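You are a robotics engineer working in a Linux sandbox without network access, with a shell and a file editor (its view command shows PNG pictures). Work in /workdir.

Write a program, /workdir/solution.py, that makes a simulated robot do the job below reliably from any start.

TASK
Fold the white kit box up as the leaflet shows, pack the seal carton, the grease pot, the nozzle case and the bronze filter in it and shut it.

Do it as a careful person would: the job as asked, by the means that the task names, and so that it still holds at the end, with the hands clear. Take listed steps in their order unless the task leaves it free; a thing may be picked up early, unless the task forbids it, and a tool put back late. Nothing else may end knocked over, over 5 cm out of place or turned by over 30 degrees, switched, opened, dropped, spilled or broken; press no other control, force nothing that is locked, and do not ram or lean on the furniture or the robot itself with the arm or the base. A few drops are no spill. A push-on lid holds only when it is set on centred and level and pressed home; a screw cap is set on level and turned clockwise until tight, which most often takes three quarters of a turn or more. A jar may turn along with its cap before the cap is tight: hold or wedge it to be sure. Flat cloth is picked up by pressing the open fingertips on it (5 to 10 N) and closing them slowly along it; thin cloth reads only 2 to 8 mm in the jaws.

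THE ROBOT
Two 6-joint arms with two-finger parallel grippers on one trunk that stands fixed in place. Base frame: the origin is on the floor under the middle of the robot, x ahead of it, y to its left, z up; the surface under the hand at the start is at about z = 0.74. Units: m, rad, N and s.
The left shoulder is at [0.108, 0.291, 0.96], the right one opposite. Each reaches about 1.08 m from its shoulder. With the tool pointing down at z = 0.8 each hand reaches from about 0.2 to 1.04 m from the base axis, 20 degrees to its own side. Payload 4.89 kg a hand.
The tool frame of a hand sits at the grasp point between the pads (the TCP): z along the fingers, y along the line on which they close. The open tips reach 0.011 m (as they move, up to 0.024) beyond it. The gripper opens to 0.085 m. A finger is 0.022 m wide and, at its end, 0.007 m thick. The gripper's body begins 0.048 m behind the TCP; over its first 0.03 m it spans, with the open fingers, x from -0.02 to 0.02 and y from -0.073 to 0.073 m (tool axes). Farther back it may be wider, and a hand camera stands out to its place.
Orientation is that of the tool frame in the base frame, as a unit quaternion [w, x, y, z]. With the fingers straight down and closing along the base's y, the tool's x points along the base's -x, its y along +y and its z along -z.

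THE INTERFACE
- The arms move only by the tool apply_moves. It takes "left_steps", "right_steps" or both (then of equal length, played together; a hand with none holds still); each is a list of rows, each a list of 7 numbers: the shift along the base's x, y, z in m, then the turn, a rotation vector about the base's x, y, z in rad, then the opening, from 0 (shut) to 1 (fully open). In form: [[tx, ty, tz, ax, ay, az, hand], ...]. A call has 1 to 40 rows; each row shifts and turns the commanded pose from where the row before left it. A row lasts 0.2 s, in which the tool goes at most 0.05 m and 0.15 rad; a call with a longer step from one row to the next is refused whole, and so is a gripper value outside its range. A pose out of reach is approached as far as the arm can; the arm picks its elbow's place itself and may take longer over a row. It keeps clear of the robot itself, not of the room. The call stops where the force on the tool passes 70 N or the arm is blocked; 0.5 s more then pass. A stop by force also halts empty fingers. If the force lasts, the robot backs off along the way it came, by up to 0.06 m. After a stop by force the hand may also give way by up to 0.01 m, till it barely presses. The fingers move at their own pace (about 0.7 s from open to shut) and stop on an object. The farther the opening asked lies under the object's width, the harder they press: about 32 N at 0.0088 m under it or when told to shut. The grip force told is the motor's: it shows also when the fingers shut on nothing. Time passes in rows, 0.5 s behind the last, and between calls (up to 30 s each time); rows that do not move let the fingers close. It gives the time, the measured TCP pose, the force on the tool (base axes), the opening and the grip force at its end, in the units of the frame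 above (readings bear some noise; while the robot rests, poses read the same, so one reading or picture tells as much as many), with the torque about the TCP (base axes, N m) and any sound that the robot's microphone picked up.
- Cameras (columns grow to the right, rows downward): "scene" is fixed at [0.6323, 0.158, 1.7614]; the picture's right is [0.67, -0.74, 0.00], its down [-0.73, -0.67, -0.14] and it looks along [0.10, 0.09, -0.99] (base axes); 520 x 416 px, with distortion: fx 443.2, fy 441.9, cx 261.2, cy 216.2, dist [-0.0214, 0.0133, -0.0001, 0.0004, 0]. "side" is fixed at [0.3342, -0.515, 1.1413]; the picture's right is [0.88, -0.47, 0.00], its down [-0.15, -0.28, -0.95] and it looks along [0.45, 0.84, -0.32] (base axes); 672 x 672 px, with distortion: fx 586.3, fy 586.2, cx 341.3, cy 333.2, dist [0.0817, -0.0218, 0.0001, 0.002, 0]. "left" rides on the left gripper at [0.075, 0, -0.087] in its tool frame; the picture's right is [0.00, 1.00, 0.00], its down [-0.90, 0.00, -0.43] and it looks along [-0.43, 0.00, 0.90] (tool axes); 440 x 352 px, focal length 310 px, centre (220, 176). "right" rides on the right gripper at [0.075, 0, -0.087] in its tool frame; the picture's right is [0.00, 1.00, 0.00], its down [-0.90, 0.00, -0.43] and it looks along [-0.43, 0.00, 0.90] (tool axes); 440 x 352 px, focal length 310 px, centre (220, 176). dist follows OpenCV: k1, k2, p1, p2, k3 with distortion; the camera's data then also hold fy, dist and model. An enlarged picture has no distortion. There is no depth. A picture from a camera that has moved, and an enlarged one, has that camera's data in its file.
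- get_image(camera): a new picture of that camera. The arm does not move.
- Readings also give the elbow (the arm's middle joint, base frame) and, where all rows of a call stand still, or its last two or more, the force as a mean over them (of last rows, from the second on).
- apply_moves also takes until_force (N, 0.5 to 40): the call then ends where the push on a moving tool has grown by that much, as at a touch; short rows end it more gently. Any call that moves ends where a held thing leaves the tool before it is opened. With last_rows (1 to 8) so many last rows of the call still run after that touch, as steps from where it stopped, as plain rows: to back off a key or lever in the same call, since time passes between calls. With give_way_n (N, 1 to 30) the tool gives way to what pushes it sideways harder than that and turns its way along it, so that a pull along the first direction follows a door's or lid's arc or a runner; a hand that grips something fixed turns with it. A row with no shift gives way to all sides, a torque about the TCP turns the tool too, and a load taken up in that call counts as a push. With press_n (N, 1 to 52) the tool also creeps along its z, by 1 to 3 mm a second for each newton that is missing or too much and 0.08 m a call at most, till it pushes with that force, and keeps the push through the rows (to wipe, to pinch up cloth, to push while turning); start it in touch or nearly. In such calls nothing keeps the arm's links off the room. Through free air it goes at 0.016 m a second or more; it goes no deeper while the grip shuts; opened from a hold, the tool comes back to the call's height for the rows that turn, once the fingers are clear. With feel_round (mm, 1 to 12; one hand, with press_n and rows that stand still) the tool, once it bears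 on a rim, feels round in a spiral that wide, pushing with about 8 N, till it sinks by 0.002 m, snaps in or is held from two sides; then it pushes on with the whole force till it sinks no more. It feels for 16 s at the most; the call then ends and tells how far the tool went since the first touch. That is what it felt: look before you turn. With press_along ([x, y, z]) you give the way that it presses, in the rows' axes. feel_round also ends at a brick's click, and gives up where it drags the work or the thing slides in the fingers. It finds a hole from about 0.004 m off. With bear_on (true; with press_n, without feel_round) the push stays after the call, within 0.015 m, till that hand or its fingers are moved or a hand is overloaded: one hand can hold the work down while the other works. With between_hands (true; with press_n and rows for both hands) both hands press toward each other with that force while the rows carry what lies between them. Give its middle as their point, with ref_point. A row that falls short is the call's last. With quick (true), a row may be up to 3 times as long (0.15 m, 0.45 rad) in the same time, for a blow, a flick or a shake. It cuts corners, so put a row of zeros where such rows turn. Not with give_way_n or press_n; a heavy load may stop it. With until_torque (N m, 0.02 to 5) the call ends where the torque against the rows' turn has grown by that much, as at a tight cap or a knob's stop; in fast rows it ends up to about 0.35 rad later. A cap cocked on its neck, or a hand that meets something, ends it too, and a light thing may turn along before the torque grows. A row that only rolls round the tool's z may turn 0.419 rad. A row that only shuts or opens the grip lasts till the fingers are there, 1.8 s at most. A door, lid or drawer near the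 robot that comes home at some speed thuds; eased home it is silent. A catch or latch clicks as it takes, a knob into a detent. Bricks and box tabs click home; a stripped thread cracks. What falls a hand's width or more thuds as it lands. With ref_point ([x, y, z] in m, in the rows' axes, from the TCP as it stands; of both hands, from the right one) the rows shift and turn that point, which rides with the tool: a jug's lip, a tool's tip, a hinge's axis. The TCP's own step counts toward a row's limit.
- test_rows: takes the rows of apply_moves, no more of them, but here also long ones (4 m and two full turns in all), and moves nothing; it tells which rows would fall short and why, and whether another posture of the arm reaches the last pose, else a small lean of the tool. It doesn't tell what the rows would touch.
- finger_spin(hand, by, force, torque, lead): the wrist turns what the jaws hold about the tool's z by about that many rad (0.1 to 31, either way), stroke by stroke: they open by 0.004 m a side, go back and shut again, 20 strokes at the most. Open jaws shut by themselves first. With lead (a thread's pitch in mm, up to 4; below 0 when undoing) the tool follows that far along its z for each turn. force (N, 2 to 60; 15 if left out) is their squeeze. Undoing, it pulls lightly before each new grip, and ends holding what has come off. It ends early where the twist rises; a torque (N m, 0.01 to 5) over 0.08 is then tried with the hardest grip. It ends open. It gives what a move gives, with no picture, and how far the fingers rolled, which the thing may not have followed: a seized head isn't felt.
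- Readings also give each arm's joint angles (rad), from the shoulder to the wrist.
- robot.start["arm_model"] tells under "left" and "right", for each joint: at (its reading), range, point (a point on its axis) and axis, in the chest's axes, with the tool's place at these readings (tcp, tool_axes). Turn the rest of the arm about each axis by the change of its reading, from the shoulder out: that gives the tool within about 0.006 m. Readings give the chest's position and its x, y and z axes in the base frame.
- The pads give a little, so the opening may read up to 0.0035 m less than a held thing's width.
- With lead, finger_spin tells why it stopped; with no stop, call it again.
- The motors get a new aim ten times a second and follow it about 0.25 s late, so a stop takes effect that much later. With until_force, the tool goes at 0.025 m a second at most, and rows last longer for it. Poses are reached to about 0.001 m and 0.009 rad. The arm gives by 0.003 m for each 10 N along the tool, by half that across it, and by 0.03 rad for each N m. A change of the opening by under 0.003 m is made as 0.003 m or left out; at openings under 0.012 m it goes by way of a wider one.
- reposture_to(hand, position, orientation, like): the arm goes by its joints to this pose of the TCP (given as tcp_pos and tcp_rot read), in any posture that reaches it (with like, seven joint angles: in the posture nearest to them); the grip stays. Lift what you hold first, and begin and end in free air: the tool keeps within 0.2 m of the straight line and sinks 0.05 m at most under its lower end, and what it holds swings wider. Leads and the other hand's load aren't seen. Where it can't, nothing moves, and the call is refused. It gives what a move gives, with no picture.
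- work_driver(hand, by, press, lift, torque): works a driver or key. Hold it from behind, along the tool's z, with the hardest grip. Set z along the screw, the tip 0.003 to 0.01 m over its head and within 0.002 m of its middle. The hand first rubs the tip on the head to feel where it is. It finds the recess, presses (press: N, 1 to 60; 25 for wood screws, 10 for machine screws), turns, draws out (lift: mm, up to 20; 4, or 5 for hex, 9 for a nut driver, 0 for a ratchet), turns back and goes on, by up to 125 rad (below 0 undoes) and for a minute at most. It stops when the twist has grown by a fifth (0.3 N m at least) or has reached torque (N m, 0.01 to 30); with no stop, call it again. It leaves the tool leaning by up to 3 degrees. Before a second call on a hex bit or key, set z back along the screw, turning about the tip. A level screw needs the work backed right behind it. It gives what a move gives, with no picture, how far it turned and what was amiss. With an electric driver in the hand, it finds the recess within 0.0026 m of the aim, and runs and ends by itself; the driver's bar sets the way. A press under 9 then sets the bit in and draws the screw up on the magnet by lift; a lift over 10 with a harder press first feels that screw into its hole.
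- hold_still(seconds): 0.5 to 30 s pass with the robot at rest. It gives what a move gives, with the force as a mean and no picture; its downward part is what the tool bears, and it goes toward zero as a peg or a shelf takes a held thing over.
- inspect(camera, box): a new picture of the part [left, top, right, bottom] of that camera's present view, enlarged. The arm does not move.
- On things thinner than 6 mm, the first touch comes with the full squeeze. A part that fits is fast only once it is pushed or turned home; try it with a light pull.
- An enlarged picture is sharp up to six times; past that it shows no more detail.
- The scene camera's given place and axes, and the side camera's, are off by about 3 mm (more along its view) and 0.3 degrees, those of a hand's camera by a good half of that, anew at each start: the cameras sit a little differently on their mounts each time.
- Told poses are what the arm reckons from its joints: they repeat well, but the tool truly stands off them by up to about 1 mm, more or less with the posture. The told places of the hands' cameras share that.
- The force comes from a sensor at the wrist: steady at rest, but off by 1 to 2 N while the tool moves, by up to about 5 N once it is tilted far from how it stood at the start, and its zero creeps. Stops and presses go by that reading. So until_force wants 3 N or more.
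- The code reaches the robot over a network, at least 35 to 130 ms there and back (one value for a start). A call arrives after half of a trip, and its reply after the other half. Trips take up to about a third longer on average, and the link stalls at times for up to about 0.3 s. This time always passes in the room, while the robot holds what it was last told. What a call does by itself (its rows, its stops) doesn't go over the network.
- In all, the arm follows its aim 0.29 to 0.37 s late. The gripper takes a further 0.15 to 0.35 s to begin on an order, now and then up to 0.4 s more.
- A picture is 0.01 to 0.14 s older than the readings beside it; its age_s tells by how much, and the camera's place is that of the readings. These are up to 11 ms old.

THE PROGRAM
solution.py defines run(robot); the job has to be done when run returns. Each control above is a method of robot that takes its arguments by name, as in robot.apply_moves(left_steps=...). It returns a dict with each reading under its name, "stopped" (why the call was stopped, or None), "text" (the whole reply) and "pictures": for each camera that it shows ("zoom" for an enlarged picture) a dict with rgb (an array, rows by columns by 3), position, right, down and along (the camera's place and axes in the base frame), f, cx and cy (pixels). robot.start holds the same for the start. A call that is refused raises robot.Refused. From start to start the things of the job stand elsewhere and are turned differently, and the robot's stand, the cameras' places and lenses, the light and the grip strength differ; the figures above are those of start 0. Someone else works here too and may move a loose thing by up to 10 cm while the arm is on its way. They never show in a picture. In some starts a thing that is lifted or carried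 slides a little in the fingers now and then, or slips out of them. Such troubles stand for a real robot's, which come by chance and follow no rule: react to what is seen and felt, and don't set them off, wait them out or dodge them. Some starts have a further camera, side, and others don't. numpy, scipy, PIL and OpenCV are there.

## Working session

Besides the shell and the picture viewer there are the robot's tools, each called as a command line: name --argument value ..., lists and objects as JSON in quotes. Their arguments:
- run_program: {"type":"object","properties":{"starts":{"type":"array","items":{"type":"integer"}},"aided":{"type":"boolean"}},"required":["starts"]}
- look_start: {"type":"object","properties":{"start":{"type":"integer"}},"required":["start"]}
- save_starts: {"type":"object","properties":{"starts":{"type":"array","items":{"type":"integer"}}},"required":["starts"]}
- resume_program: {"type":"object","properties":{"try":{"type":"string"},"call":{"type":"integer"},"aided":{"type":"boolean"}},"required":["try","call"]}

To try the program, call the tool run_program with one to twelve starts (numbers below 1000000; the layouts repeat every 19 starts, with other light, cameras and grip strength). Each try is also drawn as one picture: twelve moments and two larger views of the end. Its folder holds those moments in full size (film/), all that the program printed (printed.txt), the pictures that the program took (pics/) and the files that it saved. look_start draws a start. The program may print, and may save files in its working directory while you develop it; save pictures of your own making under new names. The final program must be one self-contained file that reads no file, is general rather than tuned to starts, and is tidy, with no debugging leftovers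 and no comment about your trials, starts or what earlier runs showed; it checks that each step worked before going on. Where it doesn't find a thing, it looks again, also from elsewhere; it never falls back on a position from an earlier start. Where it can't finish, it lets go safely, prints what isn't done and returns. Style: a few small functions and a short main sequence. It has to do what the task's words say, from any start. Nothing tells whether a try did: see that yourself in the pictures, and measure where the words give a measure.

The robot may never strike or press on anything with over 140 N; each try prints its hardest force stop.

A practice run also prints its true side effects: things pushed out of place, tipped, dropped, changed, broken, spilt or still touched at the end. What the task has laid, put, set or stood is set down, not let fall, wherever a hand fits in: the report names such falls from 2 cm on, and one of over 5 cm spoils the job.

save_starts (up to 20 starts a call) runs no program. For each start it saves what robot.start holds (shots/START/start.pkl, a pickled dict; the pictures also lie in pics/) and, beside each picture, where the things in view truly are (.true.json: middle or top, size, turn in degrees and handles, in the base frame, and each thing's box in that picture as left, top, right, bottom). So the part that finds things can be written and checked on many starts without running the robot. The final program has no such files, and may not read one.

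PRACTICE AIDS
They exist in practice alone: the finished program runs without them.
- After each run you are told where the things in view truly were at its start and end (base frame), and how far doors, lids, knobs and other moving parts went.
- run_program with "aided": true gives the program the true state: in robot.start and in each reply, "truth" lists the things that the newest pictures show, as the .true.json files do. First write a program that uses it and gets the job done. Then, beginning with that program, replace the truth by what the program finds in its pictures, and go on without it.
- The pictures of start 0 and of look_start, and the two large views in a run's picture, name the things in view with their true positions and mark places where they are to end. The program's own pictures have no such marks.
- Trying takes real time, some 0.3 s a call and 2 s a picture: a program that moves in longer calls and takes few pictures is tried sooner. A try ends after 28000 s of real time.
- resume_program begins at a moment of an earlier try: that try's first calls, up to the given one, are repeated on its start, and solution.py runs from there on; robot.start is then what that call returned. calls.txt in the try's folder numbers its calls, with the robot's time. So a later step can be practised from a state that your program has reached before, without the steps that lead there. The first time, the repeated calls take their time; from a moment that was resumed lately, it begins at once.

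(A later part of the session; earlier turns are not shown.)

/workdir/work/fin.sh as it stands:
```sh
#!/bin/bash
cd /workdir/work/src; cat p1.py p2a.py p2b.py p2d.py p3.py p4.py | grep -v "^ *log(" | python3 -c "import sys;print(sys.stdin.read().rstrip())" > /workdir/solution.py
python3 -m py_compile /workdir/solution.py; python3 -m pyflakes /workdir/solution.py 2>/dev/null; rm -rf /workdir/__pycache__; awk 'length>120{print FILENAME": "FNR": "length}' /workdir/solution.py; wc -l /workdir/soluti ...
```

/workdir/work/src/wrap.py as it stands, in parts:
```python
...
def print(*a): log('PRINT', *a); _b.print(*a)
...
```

```bash
cd /workdir; awk '/== slide/{on=1} on' runs/069_start1001/log.txt | grep -v "PIC\|travel<view" | cut -c1-230; grep -n "bronze\|filter" runs/069_start1001/log.txt | cut -c1-250 | head -20
```

```text
== slide the blank into place
   fit 1.00 e0 (836.5 150.0 160.97) {}
71 184s travel<slide_blank<achieve L(102 -46 127.5)F(0 -0 1)g0 R(-67 39 126.4)F(-0 2 1)g0 | 
72 186s touch<slide_blank<achieve L(103 -46 36.4)F(0 -0 1)g0 | 
73 190s lower<touch<slide_blank L(102 -45 5.9)F(0 -1 2)g0 |  STOP:touch
74 191s touch<slide_blank<achieve R(-68 39 37.3)F(-1 1 2)g0 | 
75 195s lower<touch<slide_blank R(-69 39 5.6)F(-2 1 2)g0 |  STOP:touch
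76 200s slide_blank<achieve<achieve L(107 -38 5.8)F(6 3 12)g0 R(7 124 4.1)F(-3 1 8)g0 | box=(773,64,124,t0)
77 202s travel<lift<slide_blank L(105 -38 115.5)F(1 -0 1)g0 R(8 124 116.7)F(-1 2 -0)g0 | 
   fit 1.00 e0 (772.6 68.6 124.38) {}
80 209s travel<slide_blank<achieve L(112 16 127.7)F(0 -0 1)g0 R(-74 -20 126.2)F(-1 1 1)g0 | LW=1
81 210s touch<slide_blank<achieve L(112 17 36.8)F(1 -0 1)g0 | 
82 214s lower<touch<slide_blank L(112 17 6.4)F(1 -0 2)g0 |  STOP:touch
83 215s touch<slide_blank<achieve R(-75 -20 37.3)F(-2 0 2)g0 | 
84 219s lower<touch<slide_blank R(-75 -20 5.8)F(-2 0 2)g0 |  STOP:touch
85 224s slide_blank<achieve<achieve L(118 14 5.9)F(1 5 12)g0 R(-57 89 5.6)F(-3 -4 10)g0 | RW=1 box=(732,63,89,t0)
86 225s travel<lift<slide_blank L(118 13 115.8)F(0 0 1)g0 R(-56 91 115.3)F(-1 -0 0)g0 | box=(731,63,89,t0)
   fit 1.00 e0 (731.1 67.4 89.16) {}
89 232s travel<slide_blank<achieve L(85 69 127.4)F(0 0 1)g0 R(-47 -67 126.8)F(-2 -1 2)g0 | 
90 233s touch<slide_blank<achieve L(85 68 36.9)F(1 0 1)g0 | 
91 237s lower<touch<slide_blank L(86 69 6.3)F(1 -0 2)g0 | box=(732,63,89,t0) STOP:touch
92 238s touch<slide_blank<achieve R(-46 -68 37.3)F(-1 -1 2)g0 | 
93 242s lower<touch<slide_blank R(-46 -68 5.8)F(-2 -1 3)g0 |  STOP:touch
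94 246s slide_blank<achieve<achieve L(100 71 5.9)F(-4 4 13)g0 R(-67 -21 5.7)F(1 -5 9)g0 | box=(666,85,37,t0)
95 248s travel<lift<slide_blank L(100 70 115.2)F(-0 1 1)g0 R(-67 -20 115.0)F(-1 -0 0)g0 | 
   fit 1.00 e8 (665.5 89.6 36.39) {}
98 254s travel<slide_blank<achieve L(31 98 128.1)F(0 0 1)g0 R(2 -90 126.9)F(-1 -1 2)g0 | 
99 256s touch<slide_blank<achieve L(33 97 36.8)F(0 1 1)g0 | 
100 260s lower<touch<slide_blank L(33 98 6.4)F(0 0 3)g0 |  STOP:touch
101 261s touch<slide_blank<achieve R(2 -89 37.7)F(-1 -2 1)g0 | 
102 264s lower<touch<slide_blank R(2 -90 5.7)F(-0 -1 2)g0 |  STOP:touch
103 267s slide_blank<achieve<achieve L(43 101 6.0)F(-6 -0 14)g0 R(-28 -74 5.5)F(2 -4 10)g0 | LBE=1 LFE=1 box=(659,114,15,t0)
104 269s travel<lift<slide_blank L(42 101 115.9)F(-0 0 1)g0 R(-29 -75 115.6)F(-1 -1 1)g0 | box=(659,115,14,t0)
   fit 0.99 e6 (658.7 118.7 14.40) {}
107 275s travel<slide_blank<achieve L(11 98 126.9)F(-0 0 1)g0 R(21 -91 126.9)F(-1 -2 1)g0 | 
108 277s touch<slide_blank<achieve L(11 98 37.1)F(-0 0 2)g0 | 
109 280s lower<touch<slide_blank L(11 99 6.3)F(0 0 2)g0 | box=(659,114,14,t0) STOP:touch
110 282s touch<slide_blank<achieve R(21 -90 37.1)F(-1 -1 2)g0 | 
111 285s lower<touch<slide_blank R(21 -90 5.8)F(0 -1 3)g0 |  STOP:touch
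112 288s slide_blank<achieve<achieve L(11 107 5.9)F(0 -4 13)g0 R(5 -82 5.7)F(3 -5 10)g0 | box=(635,147,2,t0)
113 290s travel<lift<slide_blank L(11 108 115.8)F(-0 0 1)g0 R(4 -82 115.2)F(-0 -1 1)g0 | box=(634,148,2,t0)
   fit 1.00 e0 (634.1 151.8 1.75) {}
116 296s travel<slide_blank<achieve L(1 98 126.4)F(0 -0 2)g0 R(30 -91 127.4)F(-0 -2 1)g0 | 
117 297s touch<slide_blank<achieve L(0 97 37.2)F(0 -0 2)g0 | 
118 301s lower<touch<slide_blank L(1 97 6.1)F(0 0 1)g0 |  STOP:touch
119 302s touch<slide_blank<achieve R(30 -91 37.5)F(0 -1 2)g0 | 
120 306s lower<touch<slide_blank R(30 -90 5.9)F(0 -1 3)g0 |  STOP:touch
121 308s slide_blank<achieve<achieve L(-0 97 5.8)F(-0 -3 12)g0 R(29 -90 5.4)F(4 -3 10)g0 | box=(628,157,-1,t0)
122 309s travel<lift<slide_blank L(-0 99 115.8)F(-0 1 1)g0 R(28 -89 115.4)F(0 -2 1)g0 | box=(627,157,-1,t0)
   fit 0.99 e0 (627.3 161.1 -1.16) {}
PRINT Not done: dev stop, and all that follows it.
125 316s travel<_run_module_as_main L(-182 200 221.0)F(0 0 -0)g0 R(-169 -381 219.8)F(-0 -0 -1)g0 | 
2:1 4s travel<view<chart L(435 -75 219.7)F(-0 -0 0)g0 R(113 339 359.5)F(-1 2 2)g85 | box=(837,146,161,t0) carton=(692,394,9,y32,t0) pot=(901,353,10,y134,t0) case=(683,-38,9,y120,t0) filter=(792,-12,11,y145,t0)
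35:   grasp bronze filter [790. -13.] 0 [[0.0, 225.0, 0.0, 29.0], [0.01, 210.0, 0.0, 29.0]]
39:32 83s lower<carry<set_a_part_aside L(-6 165 9.4)F(-0 -0 1)g53 | filter=(739,-23,11,y145,t0)
41:PRINT Trouble (set the parts aside): the bronze filter is not held squarely.
49:   grasp bronze filter [737. -25.] 0 [[0.0, 225.0, 0.0, 29.0], [0.01, 210.0, 0.0, 29.0]]
54:44 112s grip<carry<set_a_part_aside L(39 193 6.2)F(-1 0 1)g30 | filter=(738,-23,11,y145,t0)
55:45 118s carry<set_a_part_aside<achieve L(135 -237 36.1)F(-0 0 -0)g30 | filter=(786,415,41,y-170,t0)
56:46 121s lower<carry<set_a_part_aside L(135 -237 6.2)F(0 -0 1)g30 | filter=(786,415,11,y-170,t0) STOP:touch
```

```bash
cd /workdir; cat > solution.py <<'E'
def run(robot):
    print(robot.start["text"][:1500])
    robot.get_image(camera="scene")
E
```

```text
(no output)
```

resume_program --try "068_start1001" --call 65

```text
start 1001: the program ran to its end; ended at 172 s after 1 calls; force stops 0; side effects: kit box lid is still touched; picture: runs/070_start1001/film.png
truly, at the start (base frame, m): white kit box middle [0.837, 0.146, 0.742], turned 71.0 degrees; seal carton middle [0.692, 0.394, 0.749], turned 32.0 degrees; white kit box inside top [0.835, 0.147, 0.743], turned 71.0 degrees; grease pot middle [0.901, 0.353, 0.75], turned 134.0 degrees; nozzle case middle [0.683, -0.038, 0.749], turned 120.0 degrees; bronze filter middle [0.792, -0.012, 0.751], turned 145.0 degrees; blue flush bottle middle [0.603, -0.124, 0.782], turned 22.0 degrees; green primer bottle middle [0.603, -0.182, 0.777], turned 22.0 degrees; yellow oil bottle middle [0.603, -0.24, 0.779], turned 22.0 degrees; white kit box lid flap middle [0.594, 0.23, 0.741], turned to 0.0 degrees (shut 90.0, open 0.0); purple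 threadlocker bottle middle [0.603, -0.298, 0.775], turned 22.0 degrees; white kit box right lid wing middle [0.7, 0.297, 0.741], turned to 0.0 degrees (shut 90.0, open 0.0); white kit box left lid wing middle [0.636, 0.112, 0.741], turned to 0.0 degrees (shut 90.0, open 0.0); white kit box left back ear middle [0.717, 0.074, 0.742], turned to 0.0 degrees (shut 90.0, open 0.0); white kit box lid middle [0.67, 0.204, 0.741], turned to 0.0 degrees (shut 90.0, open 0.0); black caddy middle [0.785, -0.24, 0.753], turned 0.0 degrees
truly, at the end (base frame, m): white kit box middle [0.783, 0.067, 0.742], turned 39.0 degrees; seal carton middle [0.692, 0.394, 0.749], turned 32.0 degrees; white kit box inside top [0.782, 0.068, 0.743], turned 39.0 degrees; grease pot middle [0.595, 0.415, 0.75], turned -165.0 degrees; nozzle case middle [0.877, 0.416, 0.749], turned 90.0 degrees; bronze filter middle [0.789, 0.415, 0.751], turned -170.0 degrees; white kit box left side middle [0.698, -0.001, 0.742], turned to 0.0 degrees (shut 90.0, open 0.0); white kit box back wall middle [0.726, 0.138, 0.741], turned to -0.1 degrees (shut 90.0, open 0.0); white kit box right back ear middle [0.811, 0.205, 0.742], turned to 0.1 degrees (shut 90.0, open 0.0); white kit box left back ear middle [0.642, 0.07, 0.742], turned to 0.2 degrees (shut 90.0, open 0.0); white kit box lid middle [0.673, 0.205, 0.741], turned to 0.1 degrees (shut 90.0, open 0.0); white kit box right lid wing middle [0.748, 0.268, 0.742], turned to 0.3 degrees (shut 90.0, open 0.0); white kit box left front ear middle [0.756, -0.073, 0.742], turned to 0.5 degrees (shut 90.0, open 0.0); blue flush bottle middle [0.603, -0.124, 0.782], turned 22.0 degrees; white kit box right side middle [0.868, 0.134, 0.742], turned to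 0.1 degrees (shut 90.0, open 0.0); white kit box lid flap middle [0.623, 0.268, 0.742], turned to 0.4 degrees (shut 90.0, open 0.0)
truly, parts that move: white kit box lid flap turns from 90 (shut) to 0 (open) degrees: 0 at the start, 0 to 0.4 on the way, 0.4 at the end; white kit box right lid wing turns from 90 (shut) to 0 (open) degrees: 0 at the start, 0 to 0.3 on the way, 0.3 at the end; white kit box left lid wing turns from 90 (shut) to 0 (open) degrees: 0 at the start, 0 to 0 on the way, 0 at the end; white kit box left back ear turns from 90 (shut) to 0 (open) degrees: 0 at the start, 0 to 0.2 on the way, 0.2 at the end; white kit box lid turns from 90 (shut) to 0 (open) degrees: 0 at the start, 0 to 0.1 on the way, 0.1 at the end; white kit box right back ear turns from 90 (shut) to 0 (open) degrees: 0 at the start, 0 to 0.1 on the way, 0.1 at the end; white kit box back wall turns from 90 (shut) to 0 (open) degrees: -0 at the start, -0.1 to -0 on the way, -0.1 at the end; white kit box right side turns from 90 (shut) to 0 (open) degrees: -0 at the start, -0 to 0.1 on the way, 0.1 at the end
time_s: 171.9
left_tcp_pos: [0.7433, 0.1817, 0.7685]
left_tcp_rot: [0.134, 0.632, 0.755, -0.113]
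left_ft_force: [-4.0, 3.5, 11.6]
left_ft_torque: [-0.02, 0.07, 0.06]
left_finger_gap: 0.0
left_grip_force: 24.9
left_joint angles: [0.033, 0.771, 0.0, 1.583, 2.431, 1.227, -1.346]
left_elbow: [0.356, 0.403, 1.265]
right_tcp_pos: [0.658, -0.0011, 0.7657]
right_tcp_rot: [0.178, -0.088, 0.98, 0.016]
right_ft_force: [2.3, -1.2, 6.3]
right_ft_torque: [0.07, -0.12, 0.02]
right_finger_gap: 0.0
right_grip_force: 27.6
right_joint angles: [0.459, 0.78, 0.0, 1.679, 2.805, 1.669, 0.264]
right_elbow: [0.3249, -0.281, 1.2619]
left joints allow a turn about the tool's z of: [1.571, -4.363]
right joints allow a turn about the tool's z of: [2.793, -3.316]
chest position: [-0.0005, -0.0001, 0.9599]
chest axes: [[1.0, 0.0, 0.0004], [0.0, 1.0, 0.0], [-0.0004, 0.0, 1.0]]
```

```bash
cd /workdir; cat > solution.py <<'E'
def run(robot):
    print(robot.start["stopped"], "|", robot.start["text"][:700].replace("\n", " "))
E
```

```text
(no output)
```

resume_program --try "068_start1001" --call 83

```text
start 1001: the program ran to its end; ended at 218 s after 0 calls; force stops 0; side effects: kit box front is still touched; kit box back is still touched; picture: runs/071_start1001/film.png
truly, at the start (base frame, m): white kit box middle [0.837, 0.146, 0.742], turned 71.0 degrees; seal carton middle [0.692, 0.394, 0.749], turned 32.0 degrees; white kit box inside top [0.835, 0.147, 0.743], turned 71.0 degrees; grease pot middle [0.901, 0.353, 0.75], turned 134.0 degrees; nozzle case middle [0.683, -0.038, 0.749], turned 120.0 degrees; bronze filter middle [0.792, -0.012, 0.751], turned 145.0 degrees; blue flush bottle middle [0.603, -0.124, 0.782], turned 22.0 degrees; green primer bottle middle [0.603, -0.182, 0.777], turned 22.0 degrees; yellow oil bottle middle [0.603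, -0.24, 0.779], turned 22.0 degrees; white kit box lid flap middle [0.594, 0.23, 0.741], turned to 0.0 degrees (shut 90.0, open 0.0); purple threadlocker bottle middle [0.603, -0.298, 0.775], turned 22.0 degrees; white kit box right lid wing middle [0.7, 0.297, 0.741], turned to 0.0 degrees (shut 90.0, open 0.0); white kit box left lid wing middle [0.636, 0.112, 0.741], turned to 0.0 degrees (shut 90.0, open 0.0); white kit box left back ear middle [0.717, 0.074, 0.742], turned to 0.0 degrees (shut 90.0, open 0.0); white kit box lid middle [0.67, 0.204, 0.741], turned to 0.0 degrees (shut 90.0, open 0.0); black caddy middle [0.785, -0.24, 0.753], turned 0.0 degrees
truly, at the end (base frame, m): white kit box middle [0.686, 0.08, 0.741], turned -41.0 degrees; seal carton middle [0.692, 0.394, 0.749], turned 32.0 degrees; white kit box inside top [0.687, 0.081, 0.743], turned -41.0 degrees; nozzle case middle [0.877, 0.416, 0.749], turned 90.0 degrees; bronze filter middle [0.789, 0.415, 0.751], turned -170.0 degrees; white kit box front wall middle [0.626, 0.011, 0.741], turned to -0.0 degrees (shut 90.0, open 0.0); white kit box wall top middle [0.61, -0.008, 0.741], turned to 0.2 degrees (shut 90.0, open 0.0); white kit box left back ear middle [0.664, 0.218, 0.742], turned to 0.3 degrees (shut 90.0, open 0.0); white kit box inner wall middle [0.594, -0.026, 0.742], turned to 0.0 degrees (shut 90.0, open 0.0); white kit box back wall middle [0.746, 0.148, 0.741], turned to -0.1 degrees (shut 90.0, open 0.0); white kit box left front ear middle [0.544, 0.08, 0.742], turned to 0.6 degrees (shut 90.0, open 0.0); white kit box lid middle [0.802, 0.213, 0.741], turned to 0.1 degrees (shut 90.0, open 0.0); white kit box left side middle [0.604, 0.151, 0.742], turned to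 0.3 degrees (shut 90.0, open 0.0); white kit box right front ear middle [0.707, -0.061, 0.742], turned to 0.2 degrees (shut 90.0, open 0.0); blue flush bottle middle [0.603, -0.124, 0.782], turned 22.0 degrees; white kit box right side middle [0.768, 0.009, 0.742], turned to 0.3 degrees (shut 90.0, open 0.0)
truly, parts that move: white kit box lid flap turns from 90 (shut) to 0 (open) degrees: 0 at the start, 0 to 0.7 on the way, 0.7 at the end; white kit box right lid wing turns from 90 (shut) to 0 (open) degrees: 0 at the start, 0 to 0.5 on the way, 0.5 at the end; white kit box left lid wing turns from 90 (shut) to 0 (open) degrees: 0 at the start, 0 to 0.8 on the way, 0.8 at the end; white kit box left back ear turns from 90 (shut) to 0 (open) degrees: 0 at the start, 0 to 0.3 on the way, 0.3 at the end; white kit box lid turns from 90 (shut) to 0 (open) degrees: 0 at the start, 0 to 0.1 on the way, 0.1 at the end; white kit box left side turns from 90 (shut) to 0 (open) degrees: 0 at the start, 0 to 0.3 on the way, 0.3 at the end; white kit box back wall turns from 90 (shut) to 0 (open) degrees: -0.1 at the start, -0.1 to -0 on the way, -0.1 at the end; white kit box right back ear turns from 90 (shut) to 0 (open) degrees: 0.1 at the start, 0.1 to 0.1 on the way, 0.1 at the end
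None | time_s: 218.2 left_tcp_pos: [0.704, 0.2049, 0.7685] left_tcp_rot: [0.135, 0.633, 0.754, -0.113] left_ft_force: [-5.7, 0.3, 11.9] left_ft_torque: [0.01, 0.02, 0.07] left_finger_gap: 0.0 left_grip_force: 24.9 left_joint angles: [-0.002, 0.698, 0.0, 1.731, 2.492, 1.222, -1.388] left_elbow: [0.333, 0.414, 1.285] right_tcp_pos: [0.6193, 0.0227, 0.7683] right_tcp_rot: [0.177, -0.086, 0.98, 0.015] right_ft_force: [3.6, -4.8, 9.9] right_ft_torque: [0.13, -0.16, 0.08] right_finger_gap: 0.0 right_grip_force: 24.4 right_joint angles: [0.522, 0.752, 0.0, 1.724, 2.815, 1.691, 0.328] right_elbow: [0.3079, -0.269, 1.2699] left joints allow a turn about the tool's z of: [1.571, -4.363] right joints allow a
```

resume_program --try "068_start1001" --call 92

```text
start 1001: the program ran to its end; ended at 240 s after 0 calls; force stops 1, the hardest at 70 N; side effects: kit box is still touched; kit box left side is still touched; picture: runs/072_start1001/film.png
truly, at the start (base frame, m): white kit box middle [0.837, 0.146, 0.742], turned 71.0 degrees; seal carton middle [0.692, 0.394, 0.749], turned 32.0 degrees; white kit box inside top [0.835, 0.147, 0.743], turned 71.0 degrees; grease pot middle [0.901, 0.353, 0.75], turned 134.0 degrees; nozzle case middle [0.683, -0.038, 0.749], turned 120.0 degrees; bronze filter middle [0.792, -0.012, 0.751], turned 145.0 degrees; blue flush bottle middle [0.603, -0.124, 0.782], turned 22.0 degrees; green primer bottle middle [0.603, -0.182, 0.777], turned 22.0 degrees; yellow oil bottle middle [0.603, -0.24, 0.779], turned 22.0 degrees; white kit box lid flap middle [0.594, 0.23, 0.741], turned to 0.0 degrees (shut 90.0, open 0.0); purple threadlocker bottle middle [0.603, -0.298, 0.775], turned 22.0 degrees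; white kit box right lid wing middle [0.7, 0.297, 0.741], turned to 0.0 degrees (shut 90.0, open 0.0); white kit box left lid wing middle [0.636, 0.112, 0.741], turned to 0.0 degrees (shut 90.0, open 0.0); white kit box left back ear middle [0.717, 0.074, 0.742], turned to 0.0 degrees (shut 90.0, open 0.0); white kit box lid middle [0.67, 0.204, 0.741], turned to 0.0 degrees (shut 90.0, open 0.0); black caddy middle [0.785, -0.24, 0.753], turned 0.0 degrees
truly, at the end (base frame, m): white kit box middle [0.661, 0.107, 0.741], turned -66.0 degrees; seal carton middle [0.692, 0.394, 0.749], turned 32.0 degrees; white kit box inside top [0.663, 0.108, 0.743], turned -66.0 degrees; grease pot middle [0.595, 0.415, 0.75], turned -165.0 degrees; nozzle case middle [0.877, 0.416, 0.749], turned 90.0 degrees; bronze filter middle [0.789, 0.415, 0.751], turned -170.0 degrees; white kit box left back ear middle [0.701, 0.242, 0.742], turned to 1.4 degrees (shut 90.0, open 0.0); white kit box left side middle [0.618, 0.206, 0.741], turned to 0.0 degrees (shut 90.0, open 0.0); white kit box right side middle [0.705, 0.008, 0.742], turned to 0.2 degrees (shut 90.0, open 0.0); white kit box right front ear middle [0.62, -0.029, 0.742], turned to 0.2 degrees (shut 90.0, open 0.0); white kit box front wall middle [0.578, 0.071, 0.742], turned to 0.2 degrees (shut 90.0, open 0.0); white kit box wall top middle [0.555, 0.061, 0.742], turned to 0.2 degrees (shut 90.0, open 0.0); white kit box back wall middle [0.744, 0.144, 0.742], turned to 0.0 degrees (shut 90.0, open 0.0); white kit box inner wall middle [0.533, 0.051, 0.742], turned to 0.0 degrees (shut 90.0, open 0.0); white kit box left lid wing middle [0.786, 0.269, 0.742], turned to 0.8 degrees (shut 90.0, open 0.0); white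 kit box right back ear middle [0.787, 0.044, 0.742], turned to 0.4 degrees (shut 90.0, open 0.0)
truly, parts that move: white kit box lid flap turns from 90 (shut) to 0 (open) degrees: 0 at the start, 0 to 0 on the way, 0 at the end; white kit box right lid wing turns from 90 (shut) to 0 (open) degrees: 0 at the start, 0 to 0 on the way, 0 at the end; white kit box left lid wing turns from 90 (shut) to 0 (open) degrees: 0 at the start, 0 to 0.8 on the way, 0.8 at the end; white kit box left back ear turns from 90 (shut) to 0 (open) degrees: 0 at the start, 0 to 1.4 on the way, 1.4 at the end; white kit box lid turns from 90 (shut) to 0 (open) degrees: 0 at the start, 0 to 0.1 on the way, 0 at the end; white kit box front wall turns from 90 (shut) to 0 (open) degrees: -0 at the start, -0 to 0.2 on the way, 0.2 at the end; white kit box wall top turns from 90 (shut) to 0 (open) degrees: 0.2 at the start, 0.2 to 0.2 on the way, 0.2 at the end; white kit box inner wall turns from 90 (shut) to 0 (open) degrees: 0 at the start, 0 to 0 on the way, 0 at the end
stopped in row 18 (left hand): the force on the tool passed its limit at 70 N (the readings are from after the stop); the commanded pose is now the measured one | time_s: 240.3 left_tcp_pos: [0.6667, 0.2246, 0.769] left_tcp_rot: [0.149, 0.491, 0.854, -0.086] left_ft_force: [0.2, 0.8, 2.2] left_ft_torque: [-0.06, 0.0, -0.02] left_finger_gap: 0.0 left_grip_force: 24.9 left_joint angles: [-0.017, 0.621, 0.0, 1.932, 2.724, 1.269, -1.035] left_elbow: [0.307, 0.417, 1.306] right_tcp_pos: [0.6481, 0.0231, 0.7688] right_tcp_rot: [0.17, -0.252, 0.951, 0.045] right_ft_force: [-0.6, -1.4, 1.8] right_ft_torque: [0.12, -0.02, 0.05] right_finger_gap: 0.0 right_grip_force: 27.7 right_joint angles: [0.456, 0.773, 0.0, 1.681, 2.806, 1.548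, -0.059] right_elbow: [0.3229, -0.283, 1.2639] left joints allow a turn about the tool's z of: [1.92, -4.014] right joints allow a
```

```bash
cd /workdir; grep -H "passed its limit" runs/0[4-6]*/log.txt | grep -v PRINT | sed 's/<achieve//g' | cut -c1-260; ls runs/0[4-6]*/log.txt | wc -l; grep -c " slide_blank<" runs/0[4-6]*/log.txt | awk -F: '{s+=$2} END{print s}'
```

```text
runs/043_start6/log.txt: 414.4 push | L (87.4 5.7 165.3) e(0.0 0.0 0.0) F(1.0 0.5 3.7) g0.0 | box(-6 -1 1 y-89 t0) WT=93 FW=89 IW=86 lid flap=104 RFE=90 lid=-6 left lid wing=90 RS=90 right lid wing=102 LS=90 STOP:row 2 (left hand): the force on the tool passed
runs/043_start6/log.txt: 416.4 (52, 112, 70, 10) | L (90.8 5.7 164.0) e(0.0 0.0 0.0) F(1.0 -1.0 6.1) g0.0 | box(-6 -1 1 y-89 t0) WT=93 FW=89 IW=86 lid flap=104 RFE=90 lid=-8 left lid wing=90 RS=90 right lid wing=102 LS=90 STOP:row 7 (left hand): the force on t
runs/043_start6/log.txt: 418.2 (54, 112, 40, 15) | L (99.8 6.1 161.6) e(0.0 0.0 0.0) F(1.6 -0.8 5.6) g0.0 | box(-6 -1 1 y-89 t0) WT=93 FW=89 IW=86 lid flap=104 RFE=90 lid=-12 left lid wing=90 RS=89 right lid wing=102 LS=89 STOP:row 7 (left hand): the force on 
runs/043_start6/log.txt: 420.0 (58, 114, 20, 15) | L (109.8 6.3 158.6) e(0.0 0.0 0.0) F(1.1 -0.1 4.4) g0.0 | box(-7 -1 1 y-89 t0) WT=93 FW=89 IW=86 lid flap=104 RFE=90 lid=-18 left lid wing=90 RS=89 right lid wing=102 LS=89 STOP:row 7 (left hand): the force on
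runs/043_start6/log.txt: 421.9 (68, 120, 15, 15) | L (116.6 7.2 156.2) e(0.0 0.0 0.0) F(1.7 0.0 5.2) g0.0 | box(-7 0 1 y-89 t0) WT=93 FW=89 IW=86 lid flap=104 RFE=90 lid=-21 left lid wing=90 RS=89 right lid wing=102 LS=89 STOP:row 7 (left hand): the force on t
runs/043_start6/log.txt: 423.7 (78, 130, 15, 15) | L (117.9 7.2 155.5) e(0.0 0.0 0.0) F(2.0 -1.1 5.7) g0.0 | box(-7 0 1 y-89 t0) WT=93 FW=89 IW=86 lid flap=104 RFE=90 lid=-22 left lid wing=90 RS=89 right lid wing=102 LS=89 STOP:row 7 (left hand): the force on 
runs/043_start6/log.txt: 425.6 (86, 140, 15, 10) | L (116.9 7.8 155.9) e(0.0 0.0 0.0) F(1.7 -1.4 5.9) g0.0 | box(-8 0 1 y-89 t0) WT=93 FW=89 IW=86 lid flap=104 RFE=90 lid=-21 left lid wing=90 RS=89 right lid wing=102 LS=89 STOP:row 7 (left hand): the force on 
runs/043_start6/log.txt: 427.5 (90, 150, 16, 5) | L (114.9 8.4 157.0) e(0.0 0.0 0.0) F(2.2 -1.1 5.7) g0.0 | box(-8 1 1 y-89 t0) WT=93 FW=89 IW=86 lid flap=104 RFE=90 lid=-20 left lid wing=90 RS=89 right lid wing=102 LS=89 STOP:row 7 (left hand): the force on t
runs/043_start6/log.txt: 429.4 (91, 160, 20, 0) | L (111.2 8.5 158.8) e(0.0 0.0 0.0) F(1.4 -0.9 5.0) g0.0 | box(-9 1 1 y-89 t0) WT=93 FW=89 IW=86 lid flap=104 RFE=90 lid=-18 left lid wing=90 RS=89 right lid wing=102 LS=89 STOP:row 7 (left hand): the force on t
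runs/043_start6/log.txt: 431.2 (91, 168, 30, 0) | L (104.1 8.3 161.5) e(0.0 0.0 0.0) F(1.0 0.1 5.5) g0.0 | box(-9 1 1 y-89 t0) WT=93 FW=89 IW=86 lid flap=104 RFE=90 lid=-15 left lid wing=90 RS=89 right lid wing=102 LS=89 STOP:row 7 (left hand): the force on th
runs/043_start6/log.txt: 433.1 (91, 174, 45, 0) | L (93.8 7.7 164.2) e(0.0 0.0 0.0) F(0.8 0.6 5.7) g0.0 | box(-9 1 1 y-89 t0) WT=93 FW=89 IW=86 lid flap=104 RFE=90 lid=-10 left lid wing=90 RS=89 right lid wing=102 LS=89 STOP:row 7 (left hand): the force on the
runs/043_start6/log.txt: 435.0 (91, 178, 70, 0) | L (76.6 7.3 166.2) e(0.0 0.0 0.0) F(0.7 -0.8 5.0) g0.0 | box(-8 0 1 y-89 t0) WT=93 FW=89 IW=86 lid flap=104 RFE=90 lid=1 left lid wing=90 RS=89 right lid wing=102 LS=89 STOP:row 7 (left hand): the force on the 
runs/043_start6/log.txt: 437.9 (91, 180, 100, 0) | L (42.1 7.6 138.0) e(0.0 0.0 0.0) F(0.8 -0.2 4.2) g0.0 | box(-10 1 1 y-88 t0) WT=93 FW=89 IW=86 lid flap=104 RFE=90 lid=76 left lid wing=90 right lid wing=102 RS=89 LS=89 STOP:row 12 (left hand): the force on 
runs/044_start6/log.txt: 418.5 (54, 105, 60) | L (98.3 0.1 133.2) e(0.0 0.0 0.0) F(0.5 -0.5 5.8) g0.0 | box(11 -1 1 y-90 t0) WT=93 lid flap=103 FW=89 IW=86 lid=-2 RFE=90 right lid wing=102 left lid wing=90 RS=90 LS=90 STOP:row 5 (left hand): the force on the t
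runs/044_start6/log.txt: 420.3 (58, 108, 30) | L (104.8 0.1 132.8) e(0.0 0.0 0.0) F(0.6 -0.5 6.0) g0.0 | box(11 -1 1 y-90 t0) WT=93 lid flap=103 FW=89 IW=86 lid=-5 RFE=90 right lid wing=102 left lid wing=90 RS=90 LS=90 STOP:row 7 (left hand): the force on the 
runs/044_start6/log.txt: 422.1 (62, 110, 15) | L (109.4 0.2 132.4) e(0.0 0.0 0.0) F(0.3 -0.9 5.0) g0.0 | box(11 -1 1 y-90 t0) WT=93 lid flap=103 FW=89 IW=86 lid=-6 RFE=90 right lid wing=102 left lid wing=90 RS=90 LS=90 STOP:row 6 (left hand): the force on the 
runs/044_start6/log.txt: 423.9 (70, 115, 15) | L (109.3 0.2 132.3) e(0.0 0.0 0.0) F(0.7 -1.0 5.4) g0.0 | box(10 -1 1 y-90 t0) WT=93 lid flap=103 FW=89 IW=86 lid=-7 RFE=90 right lid wing=102 left lid wing=90 RS=90 LS=90 STOP:row 6 (left hand): the force on the 
runs/044_start6/log.txt: 425.7 (80, 125, 15) | L (105.0 0.3 132.7) e(0.0 0.0 0.0) F(1.0 -1.8 6.4) g0.0 | box(10 -1 1 y-90 t0) WT=93 lid flap=103 FW=90 IW=86 lid=-5 RFE=90 right lid wing=102 left lid wing=90 RS=90 LS=90 STOP:row 6 (left hand): the force on the 
runs/044_start6/log.txt: 427.5 (86, 135, 15) | L (99.0 0.4 133.1) e(0.0 0.0 0.0) F(0.7 0.9 6.3) g0.0 | box(10 -1 1 y-90 t0) WT=93 lid flap=103 FW=90 IW=86 lid=-2 RFE=90 right lid wing=102 left lid wing=90 RS=90 LS=90 STOP:row 7 (left hand): the force on the to
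runs/044_start6/log.txt: 429.4 (90, 145, 16) | L (93.1 0.2 133.6) e(0.0 0.0 0.0) F(0.7 -0.8 5.7) g0.0 | box(10 -1 1 y-90 t0) WT=93 lid flap=103 FW=90 IW=86 lid=1 RFE=90 right lid wing=102 left lid wing=90 RS=90 LS=90 STOP:row 7 (left hand): the force on the to
runs/044_start6/log.txt: 431.3 (91, 155, 20) | L (88.1 0.1 133.7) e(0.0 0.0 0.0) F(0.3 -0.5 6.7) g0.0 | box(10 -1 1 y-90 t0) WT=93 lid flap=103 FW=90 IW=86 lid=3 RFE=90 right lid wing=102 left lid wing=90 RS=90 LS=90 STOP:row 7 (left hand): the force on the to
runs/044_start6/log.txt: 433.1 (91, 165, 25) | L (84.4 0.2 134.0) e(0.0 0.0 0.0) F(0.2 -0.3 7.2) g0.0 | box(10 -1 1 y-90 t0) WT=93 lid flap=103 FW=89 IW=86 lid=5 RFE=90 right lid wing=102 left lid wing=90 RS=90 LS=90 STOP:row 7 (left hand): the force on the to
runs/049_start6/log.txt: 413.8 home | R (-34.0 0.8 81.5) e(0.0 0.0 0.0) F(-0.2 -1.1 3.0) g0.0 | box(-0 1 1 y-91 t0) lid flap=88 BW=85 lid=80 WT=95 RBE=89 LBE=89 IW=85 FW=89 RFE=90 right lid wing=102 STOP:row 1 (right hand): the force on the tool passed its lim
runs/053_start22/log.txt:202 479s squeeze_front_wall<fold_front_wall R(-74 -11 37.3)F(-2 -2 6)g31 | RS=79 RFE=-24 LFE=-26 FW=61 WT=122 IW=4 box=(505,170,1,t0) STOP:stopped in row 3 (right hand): the force on the tool passed its limit at 72 N (the readings are 
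runs/056_start22/log.txt:8 16s lower<feel_table<_run_module_as_main L(-84 325 0.2)F(-1 0 0)g3 |  STOP:stopped in row 10 (left hand): the force on the tool passed its limit at 70 N (the readings are from after the
runs/062_start26/log.txt:354 802s travel<lift<raise_lid L(42 86 150.8)F(1 5 -3)g30 |  STOP:stopped in row 4 (right hand): the force on the tool passed its limit at 70 N (the readings are from after the
runs/064_start25/log.txt:155 378s fold_ears R(52 -106 11.8)F(-0 -0 -0)g0 | RS=90 LS=89 box=(488,197,18,t0) STOP:stopped in row 10 (left hand): the force on the tool passed its limit at 70 N (the readings are from after the
54
110
```

```bash
cd /workdir; grep -h " slide_blank<" runs/06[2-7]*/log.txt | sed 's/<achieve//g' | cut -c1-160 | head -70
```

```text
77 197s slide_blank L(-43 102 5.6)F(5 -2 9)g0 R(15 -79 6.0)F(2 -3 10)g0 | LBE=1 box=(557,147,-2,t0)
86 216s slide_blank L(-10 96 5.7)F(4 -1 8)g0 R(26 -91 5.9)F(2 -4 9)g0 | box=(535,157,0,t0)
95 235s slide_blank L(-3 95 5.8)F(4 -1 11)g0 R(30 -93 5.9)F(4 -1 11)g0 | box=(530,158,0,t0)
81 210s slide_blank L(105 -30 6.0)F(4 1 12)g0 R(36 147 4.2)F(-3 -3 4)g0 | LW=1 box=(798,70,134,t0)
99 251s slide_blank L(115 0 6.1)F(1 4 10)g0 R(-39 112 7.1)F(-5 -5 8)g0 | box=(751,57,102,t0)
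117 291s slide_blank L(101 52 6.2)F(-4 3 11)g0 R(-87 34 7.0)F(-0 -7 9)g0 | box=(705,71,61,t0)
135 331s slide_blank L(65 95 6.1)F(-3 -1 11)g0 R(-53 -53 5.5)F(3 -6 4)g0 | box=(665,99,19,t0)
153 368s slide_blank L(15 109 6.0)F(-0 -7 10)g0 R(-1 -81 6.8)F(5 -6 8)g0 | LBE=1 RBE=1 box=(641,144,6,t0)
162 388s slide_blank L(2 97 6.2)F(-1 -6 11)g0 R(20 -93 6.9)F(6 -4 7)g0 | box=(635,157,2,t0)
79 206s slide_blank L(6 94 5.5)F(3 2 10)g0 R(7 -97 6.3)F(3 -1 9)g0 | LBE=1 box=(640,161,5,t0)
88 226s slide_blank L(3 94 5.3)F(3 -1 11)g0 R(20 -96 6.1)F(5 0 9)g0 | box=(635,161,3,t0)
97 247s slide_blank L(4 94 5.1)F(-1 1 11)g0 R(23 -96 6.4)F(5 1 9)g0 | box=(633,161,3,t0)
76 196s slide_blank L(-65 73 6.1)F(5 2 10)g0 R(42 -85 6.3)F(4 -2 9)g0 | RBE=1 box=(610,164,-11,t0)
94 234s slide_blank L(-31 88 6.2)F(6 2 11)g0 R(38 -90 6.1)F(4 -1 10)g0 | box=(594,162,-6,t0)
103 253s slide_blank L(-20 92 6.2)F(6 1 10)g0 R(34 -91 6.4)F(-0 1 9)g0 | box=(590,160,-4,t0)
112 272s slide_blank L(-15 93 6.3)F(6 1 10)g0 R(33 -91 6.3)F(2 1 10)g0 | box=(588,160,-3,t0)
121 292s slide_blank L(-13 94 6.7)F(5 1 10)g0 R(33 -90 6.2)F(-0 2 10)g0 | 
130 311s slide_blank L(-12 94 6.3)F(6 1 10)g0 R(33 -90 6.2)F(1 2 9)g0 | 
139 331s slide_blank L(-8 95 6.1)F(6 2 10)g0 R(34 -91 6.2)F(1 -2 10)g0 | box=(584,159,-2,t0)
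79 207s slide_blank L(-21 93 6.1)F(4 2 12)g0 R(2 -96 5.8)F(4 -2 10)g0 | LBE=1 RBE=1 box=(557,162,1,t0)
88 227s slide_blank L(-1 96 5.9)F(4 0 13)g0 R(30 -92 6.3)F(5 -0 8)g0 | box=(533,159,0,t0)
97 246s slide_blank L(1 97 5.9)F(4 1 13)g0 R(33 -90 5.7)F(4 1 9)g0 | box=(530,158,0,t0)
79 209s slide_blank L(3 93 5.9)F(2 4 11)g0 R(-24 -96 6.3)F(5 1 10)g0 | LBE=1 LFE=1 box=(555,164,7,t0)
88 229s slide_blank L(1 94 5.7)F(1 3 12)g0 R(9 -95 6.3)F(5 -0 9)g0 | box=(540,161,4,t0)
97 249s slide_blank L(-1 94 5.9)F(1 -1 12)g0 R(17 -95 6.3)F(5 1 8)g0 | box=(537,160,3,t0)
106 268s slide_blank L(-3 95 5.9)F(-3 -0 13)g0 R(18 -95 6.4)F(5 0 8)g0 | 
115 287s slide_blank L(-1 95 5.8)F(-2 3 13)g0 R(19 -94 6.4)F(5 -1 9)g0 | 
124 307s slide_blank L(-2 95 5.9)F(-0 1 10)g0 R(19 -95 6.2)F(5 -0 9)g0 | 
133 326s slide_blank L(-3 94 5.7)F(-3 -0 13)g0 R(22 -94 6.3)F(5 -0 9)g0 | box=(535,160,2,t0)
142 345s slide_blank L(-3 94 5.8)F(-5 2 13)g0 R(22 -94 6.5)F(5 0 8)g0 | 
79 202s slide_blank L(-3 88 5.6)F(2 6 12)g0 R(30 -100 6.5)F(2 2 8)g0 | box=(493,168,0,t0)
65 171s slide_blank L(-52 70 5.7)F(5 3 12)g0 R(41 -95 5.5)F(1 3 10)g0 | RBE=1 RFE=1 box=(515,173,-9,t0)
83 208s slide_blank L(-22 89 5.5)F(5 1 10)g0 R(40 -91 5.6)F(1 4 10)g0 | box=(498,163,-5,t0)
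92 227s slide_blank L(-12 92 5.6)F(5 2 11)g0 R(37 -91 5.6)F(1 3 11)g0 | box=(494,161,-3,t0)
101 246s slide_blank L(-9 93 5.7)F(6 2 12)g0 R(36 -91 5.4)F(-3 -1 11)g0 | box=(493,160,-3,t0)
110 266s slide_blank L(-10 93 5.6)F(5 2 12)g0 R(35 -91 5.5)F(-4 1 11)g0 | 
119 285s slide_blank L(-9 93 5.6)F(5 2 11)g0 R(35 -91 5.5)F(-2 -1 11)g0 | 
128 305s slide_blank L(-7 93 5.6)F(7 0 12)g0 R(35 -92 5.6)F(-3 -1 12)g0 | box=(492,160,-2,t0)
137 324s slide_blank L(-6 94 5.6)F(6 0 12)g0 R(34 -91 5.7)F(-3 3 11)g0 | 
79 207s slide_blank L(17 98 6.0)F(4 -1 11)g0 R(-51 -80 6.4)F(3 -1 10)g0 | LBE=1 box=(664,156,15,t0)
97 245s slide_blank L(8 94 5.9)F(2 -1 12)g0 R(-10 -95 6.6)F(4 -0 8)g0 | box=(646,160,8,t0)
106 266s slide_blank L(4 94 6.2)F(1 -2 11)g0 R(8 -97 6.6)F(4 1 8)g0 | box=(638,161,5,t0)
115 286s slide_blank L(2 93 6.1)F(1 0 12)g0 R(14 -96 6.3)F(4 2 8)g0 | box=(636,161,4,t0)
124 306s slide_blank L(0 94 5.7)F(-1 1 12)g0 R(16 -96 6.4)F(4 1 8)g0 | 
133 326s slide_blank L(1 92 6.0)F(-3 -1 12)g0 R(17 -97 6.5)F(4 1 8)g0 | box=(635,162,4,t0)
142 346s slide_blank L(-1 93 5.9)F(-3 1 13)g0 R(19 -96 6.4)F(4 -0 9)g0 | 
151 366s slide_blank L(1 93 5.9)F(1 -0 11)g0 R(20 -96 6.5)F(4 2 8)g0 | box=(634,162,3,t0)
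160 387s slide_blank L(0 93 6.0)F(-2 1 13)g0 R(20 -96 6.4)F(4 1 8)g0 | 
169 407s slide_blank L(0 92 6.0)F(-2 1 12)g0 R(20 -96 6.8)F(4 1 7)g0 | 
65 169s slide_blank L(-23 87 6.3)F(3 2 9)g0 R(25 -99 6.0)F(5 0 9)g0 | LBE=1 RBE=1 box=(594,165,0,t0)
74 188s slide_blank L(-4 90 6.1)F(2 2 10)g0 R(30 -98 5.8)F(6 0 9)g0 | box=(582,163,-1,t0)
65 173s slide_blank L(-49 92 5.8)F(6 -2 10)g0 R(23 -85 6.0)F(2 -2 11)g0 | LBE=1 RBE=1 box=(554,158,-1,t0)
74 193s slide_blank L(-10 96 5.7)F(4 2 11)g0 R(29 -91 6.0)F(3 -2 9)g0 | box=(532,157,0,t0)
79 209s slide_blank L(-0 93 5.8)F(3 3 12)g0 R(-17 -97 5.9)F(5 -1 11)g0 | LBE=1 box=(552,161,4,t0)
88 229s slide_blank L(-0 93 5.7)F(3 -1 12)g0 R(16 -97 5.9)F(5 0 10)g0 | LFE=1 box=(535,161,0,t0)
97 248s slide_blank L(-2 94 5.7)F(4 0 12)g0 R(31 -94 5.6)F(5 1 11)g0 | box=(529,160,-1,t0)
65 172s slide_blank L(-14 104 5.6)F(4 -2 10)g0 R(-5 -86 6.1)F(3 -0 10)g0 | RBE=1 LFE=1 LBE=1 box=(515,152,1,t0)
74 192s slide_blank L(-2 95 5.7)F(4 -1 12)g0 R(27 -92 6.1)F(3 -2 10)g0 | box=(493,160,0,t0)
51 134s slide_blank L(-24 91 6.1)F(4 4 11)g0 R(21 -95 6.6)F(4 -1 7)g0 | RFE=1 RBE=1 LBE=1 box=(597,161,1,t0)
60 154s slide_blank L(0 95 6.4)F(3 3 10)g0 R(28 -95 6.5)F(4 -0 7)g0 | box=(581,158,0,t0)
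79 208s slide_blank L(18 97 6.0)F(3 -3 11)g0 R(-54 -80 6.4)F(3 -0 9)g0 | box=(662,157,13,t0)
97 249s slide_blank L(8 94 5.8)F(1 -1 12)g0 R(-13 -94 6.6)F(3 -1 8)g0 | box=(645,161,7,t0)
106 269s slide_blank L(1 93 6.2)F(1 1 11)g0 R(-1 -98 6.5)F(4 1 8)g0 | box=(643,161,5,t0)
115 289s slide_blank L(1 93 6.1)F(2 0 11)g0 R(4 -97 6.5)F(4 1 7)g0 | box=(640,161,4,t0)
124 309s slide_blank L(1 93 5.9)F(-1 -1 12)g0 R(9 -96 6.5)F(4 1 8)g0 | box=(637,161,3,t0)
133 330s slide_blank L(0 93 5.9)F(-1 1 11)g0 R(10 -97 6.6)F(4 0 8)g0 | 
142 350s slide_blank L(-0 93 6.0)F(1 -0 11)g0 R(16 -96 6.6)F(3 1 7)g0 | box=(635,161,2,t0)
151 370s slide_blank L(-1 93 6.1)F(2 -0 12)g0 R(22 -96 6.4)F(3 1 7)g0 | box=(632,161,1,t0)
```

```bash
cd /workdir/work; ./fin.sh; cmp /workdir/solution.py snap/final_1.py && echo same
```

```text
1025 /workdir/solution.py
same
```

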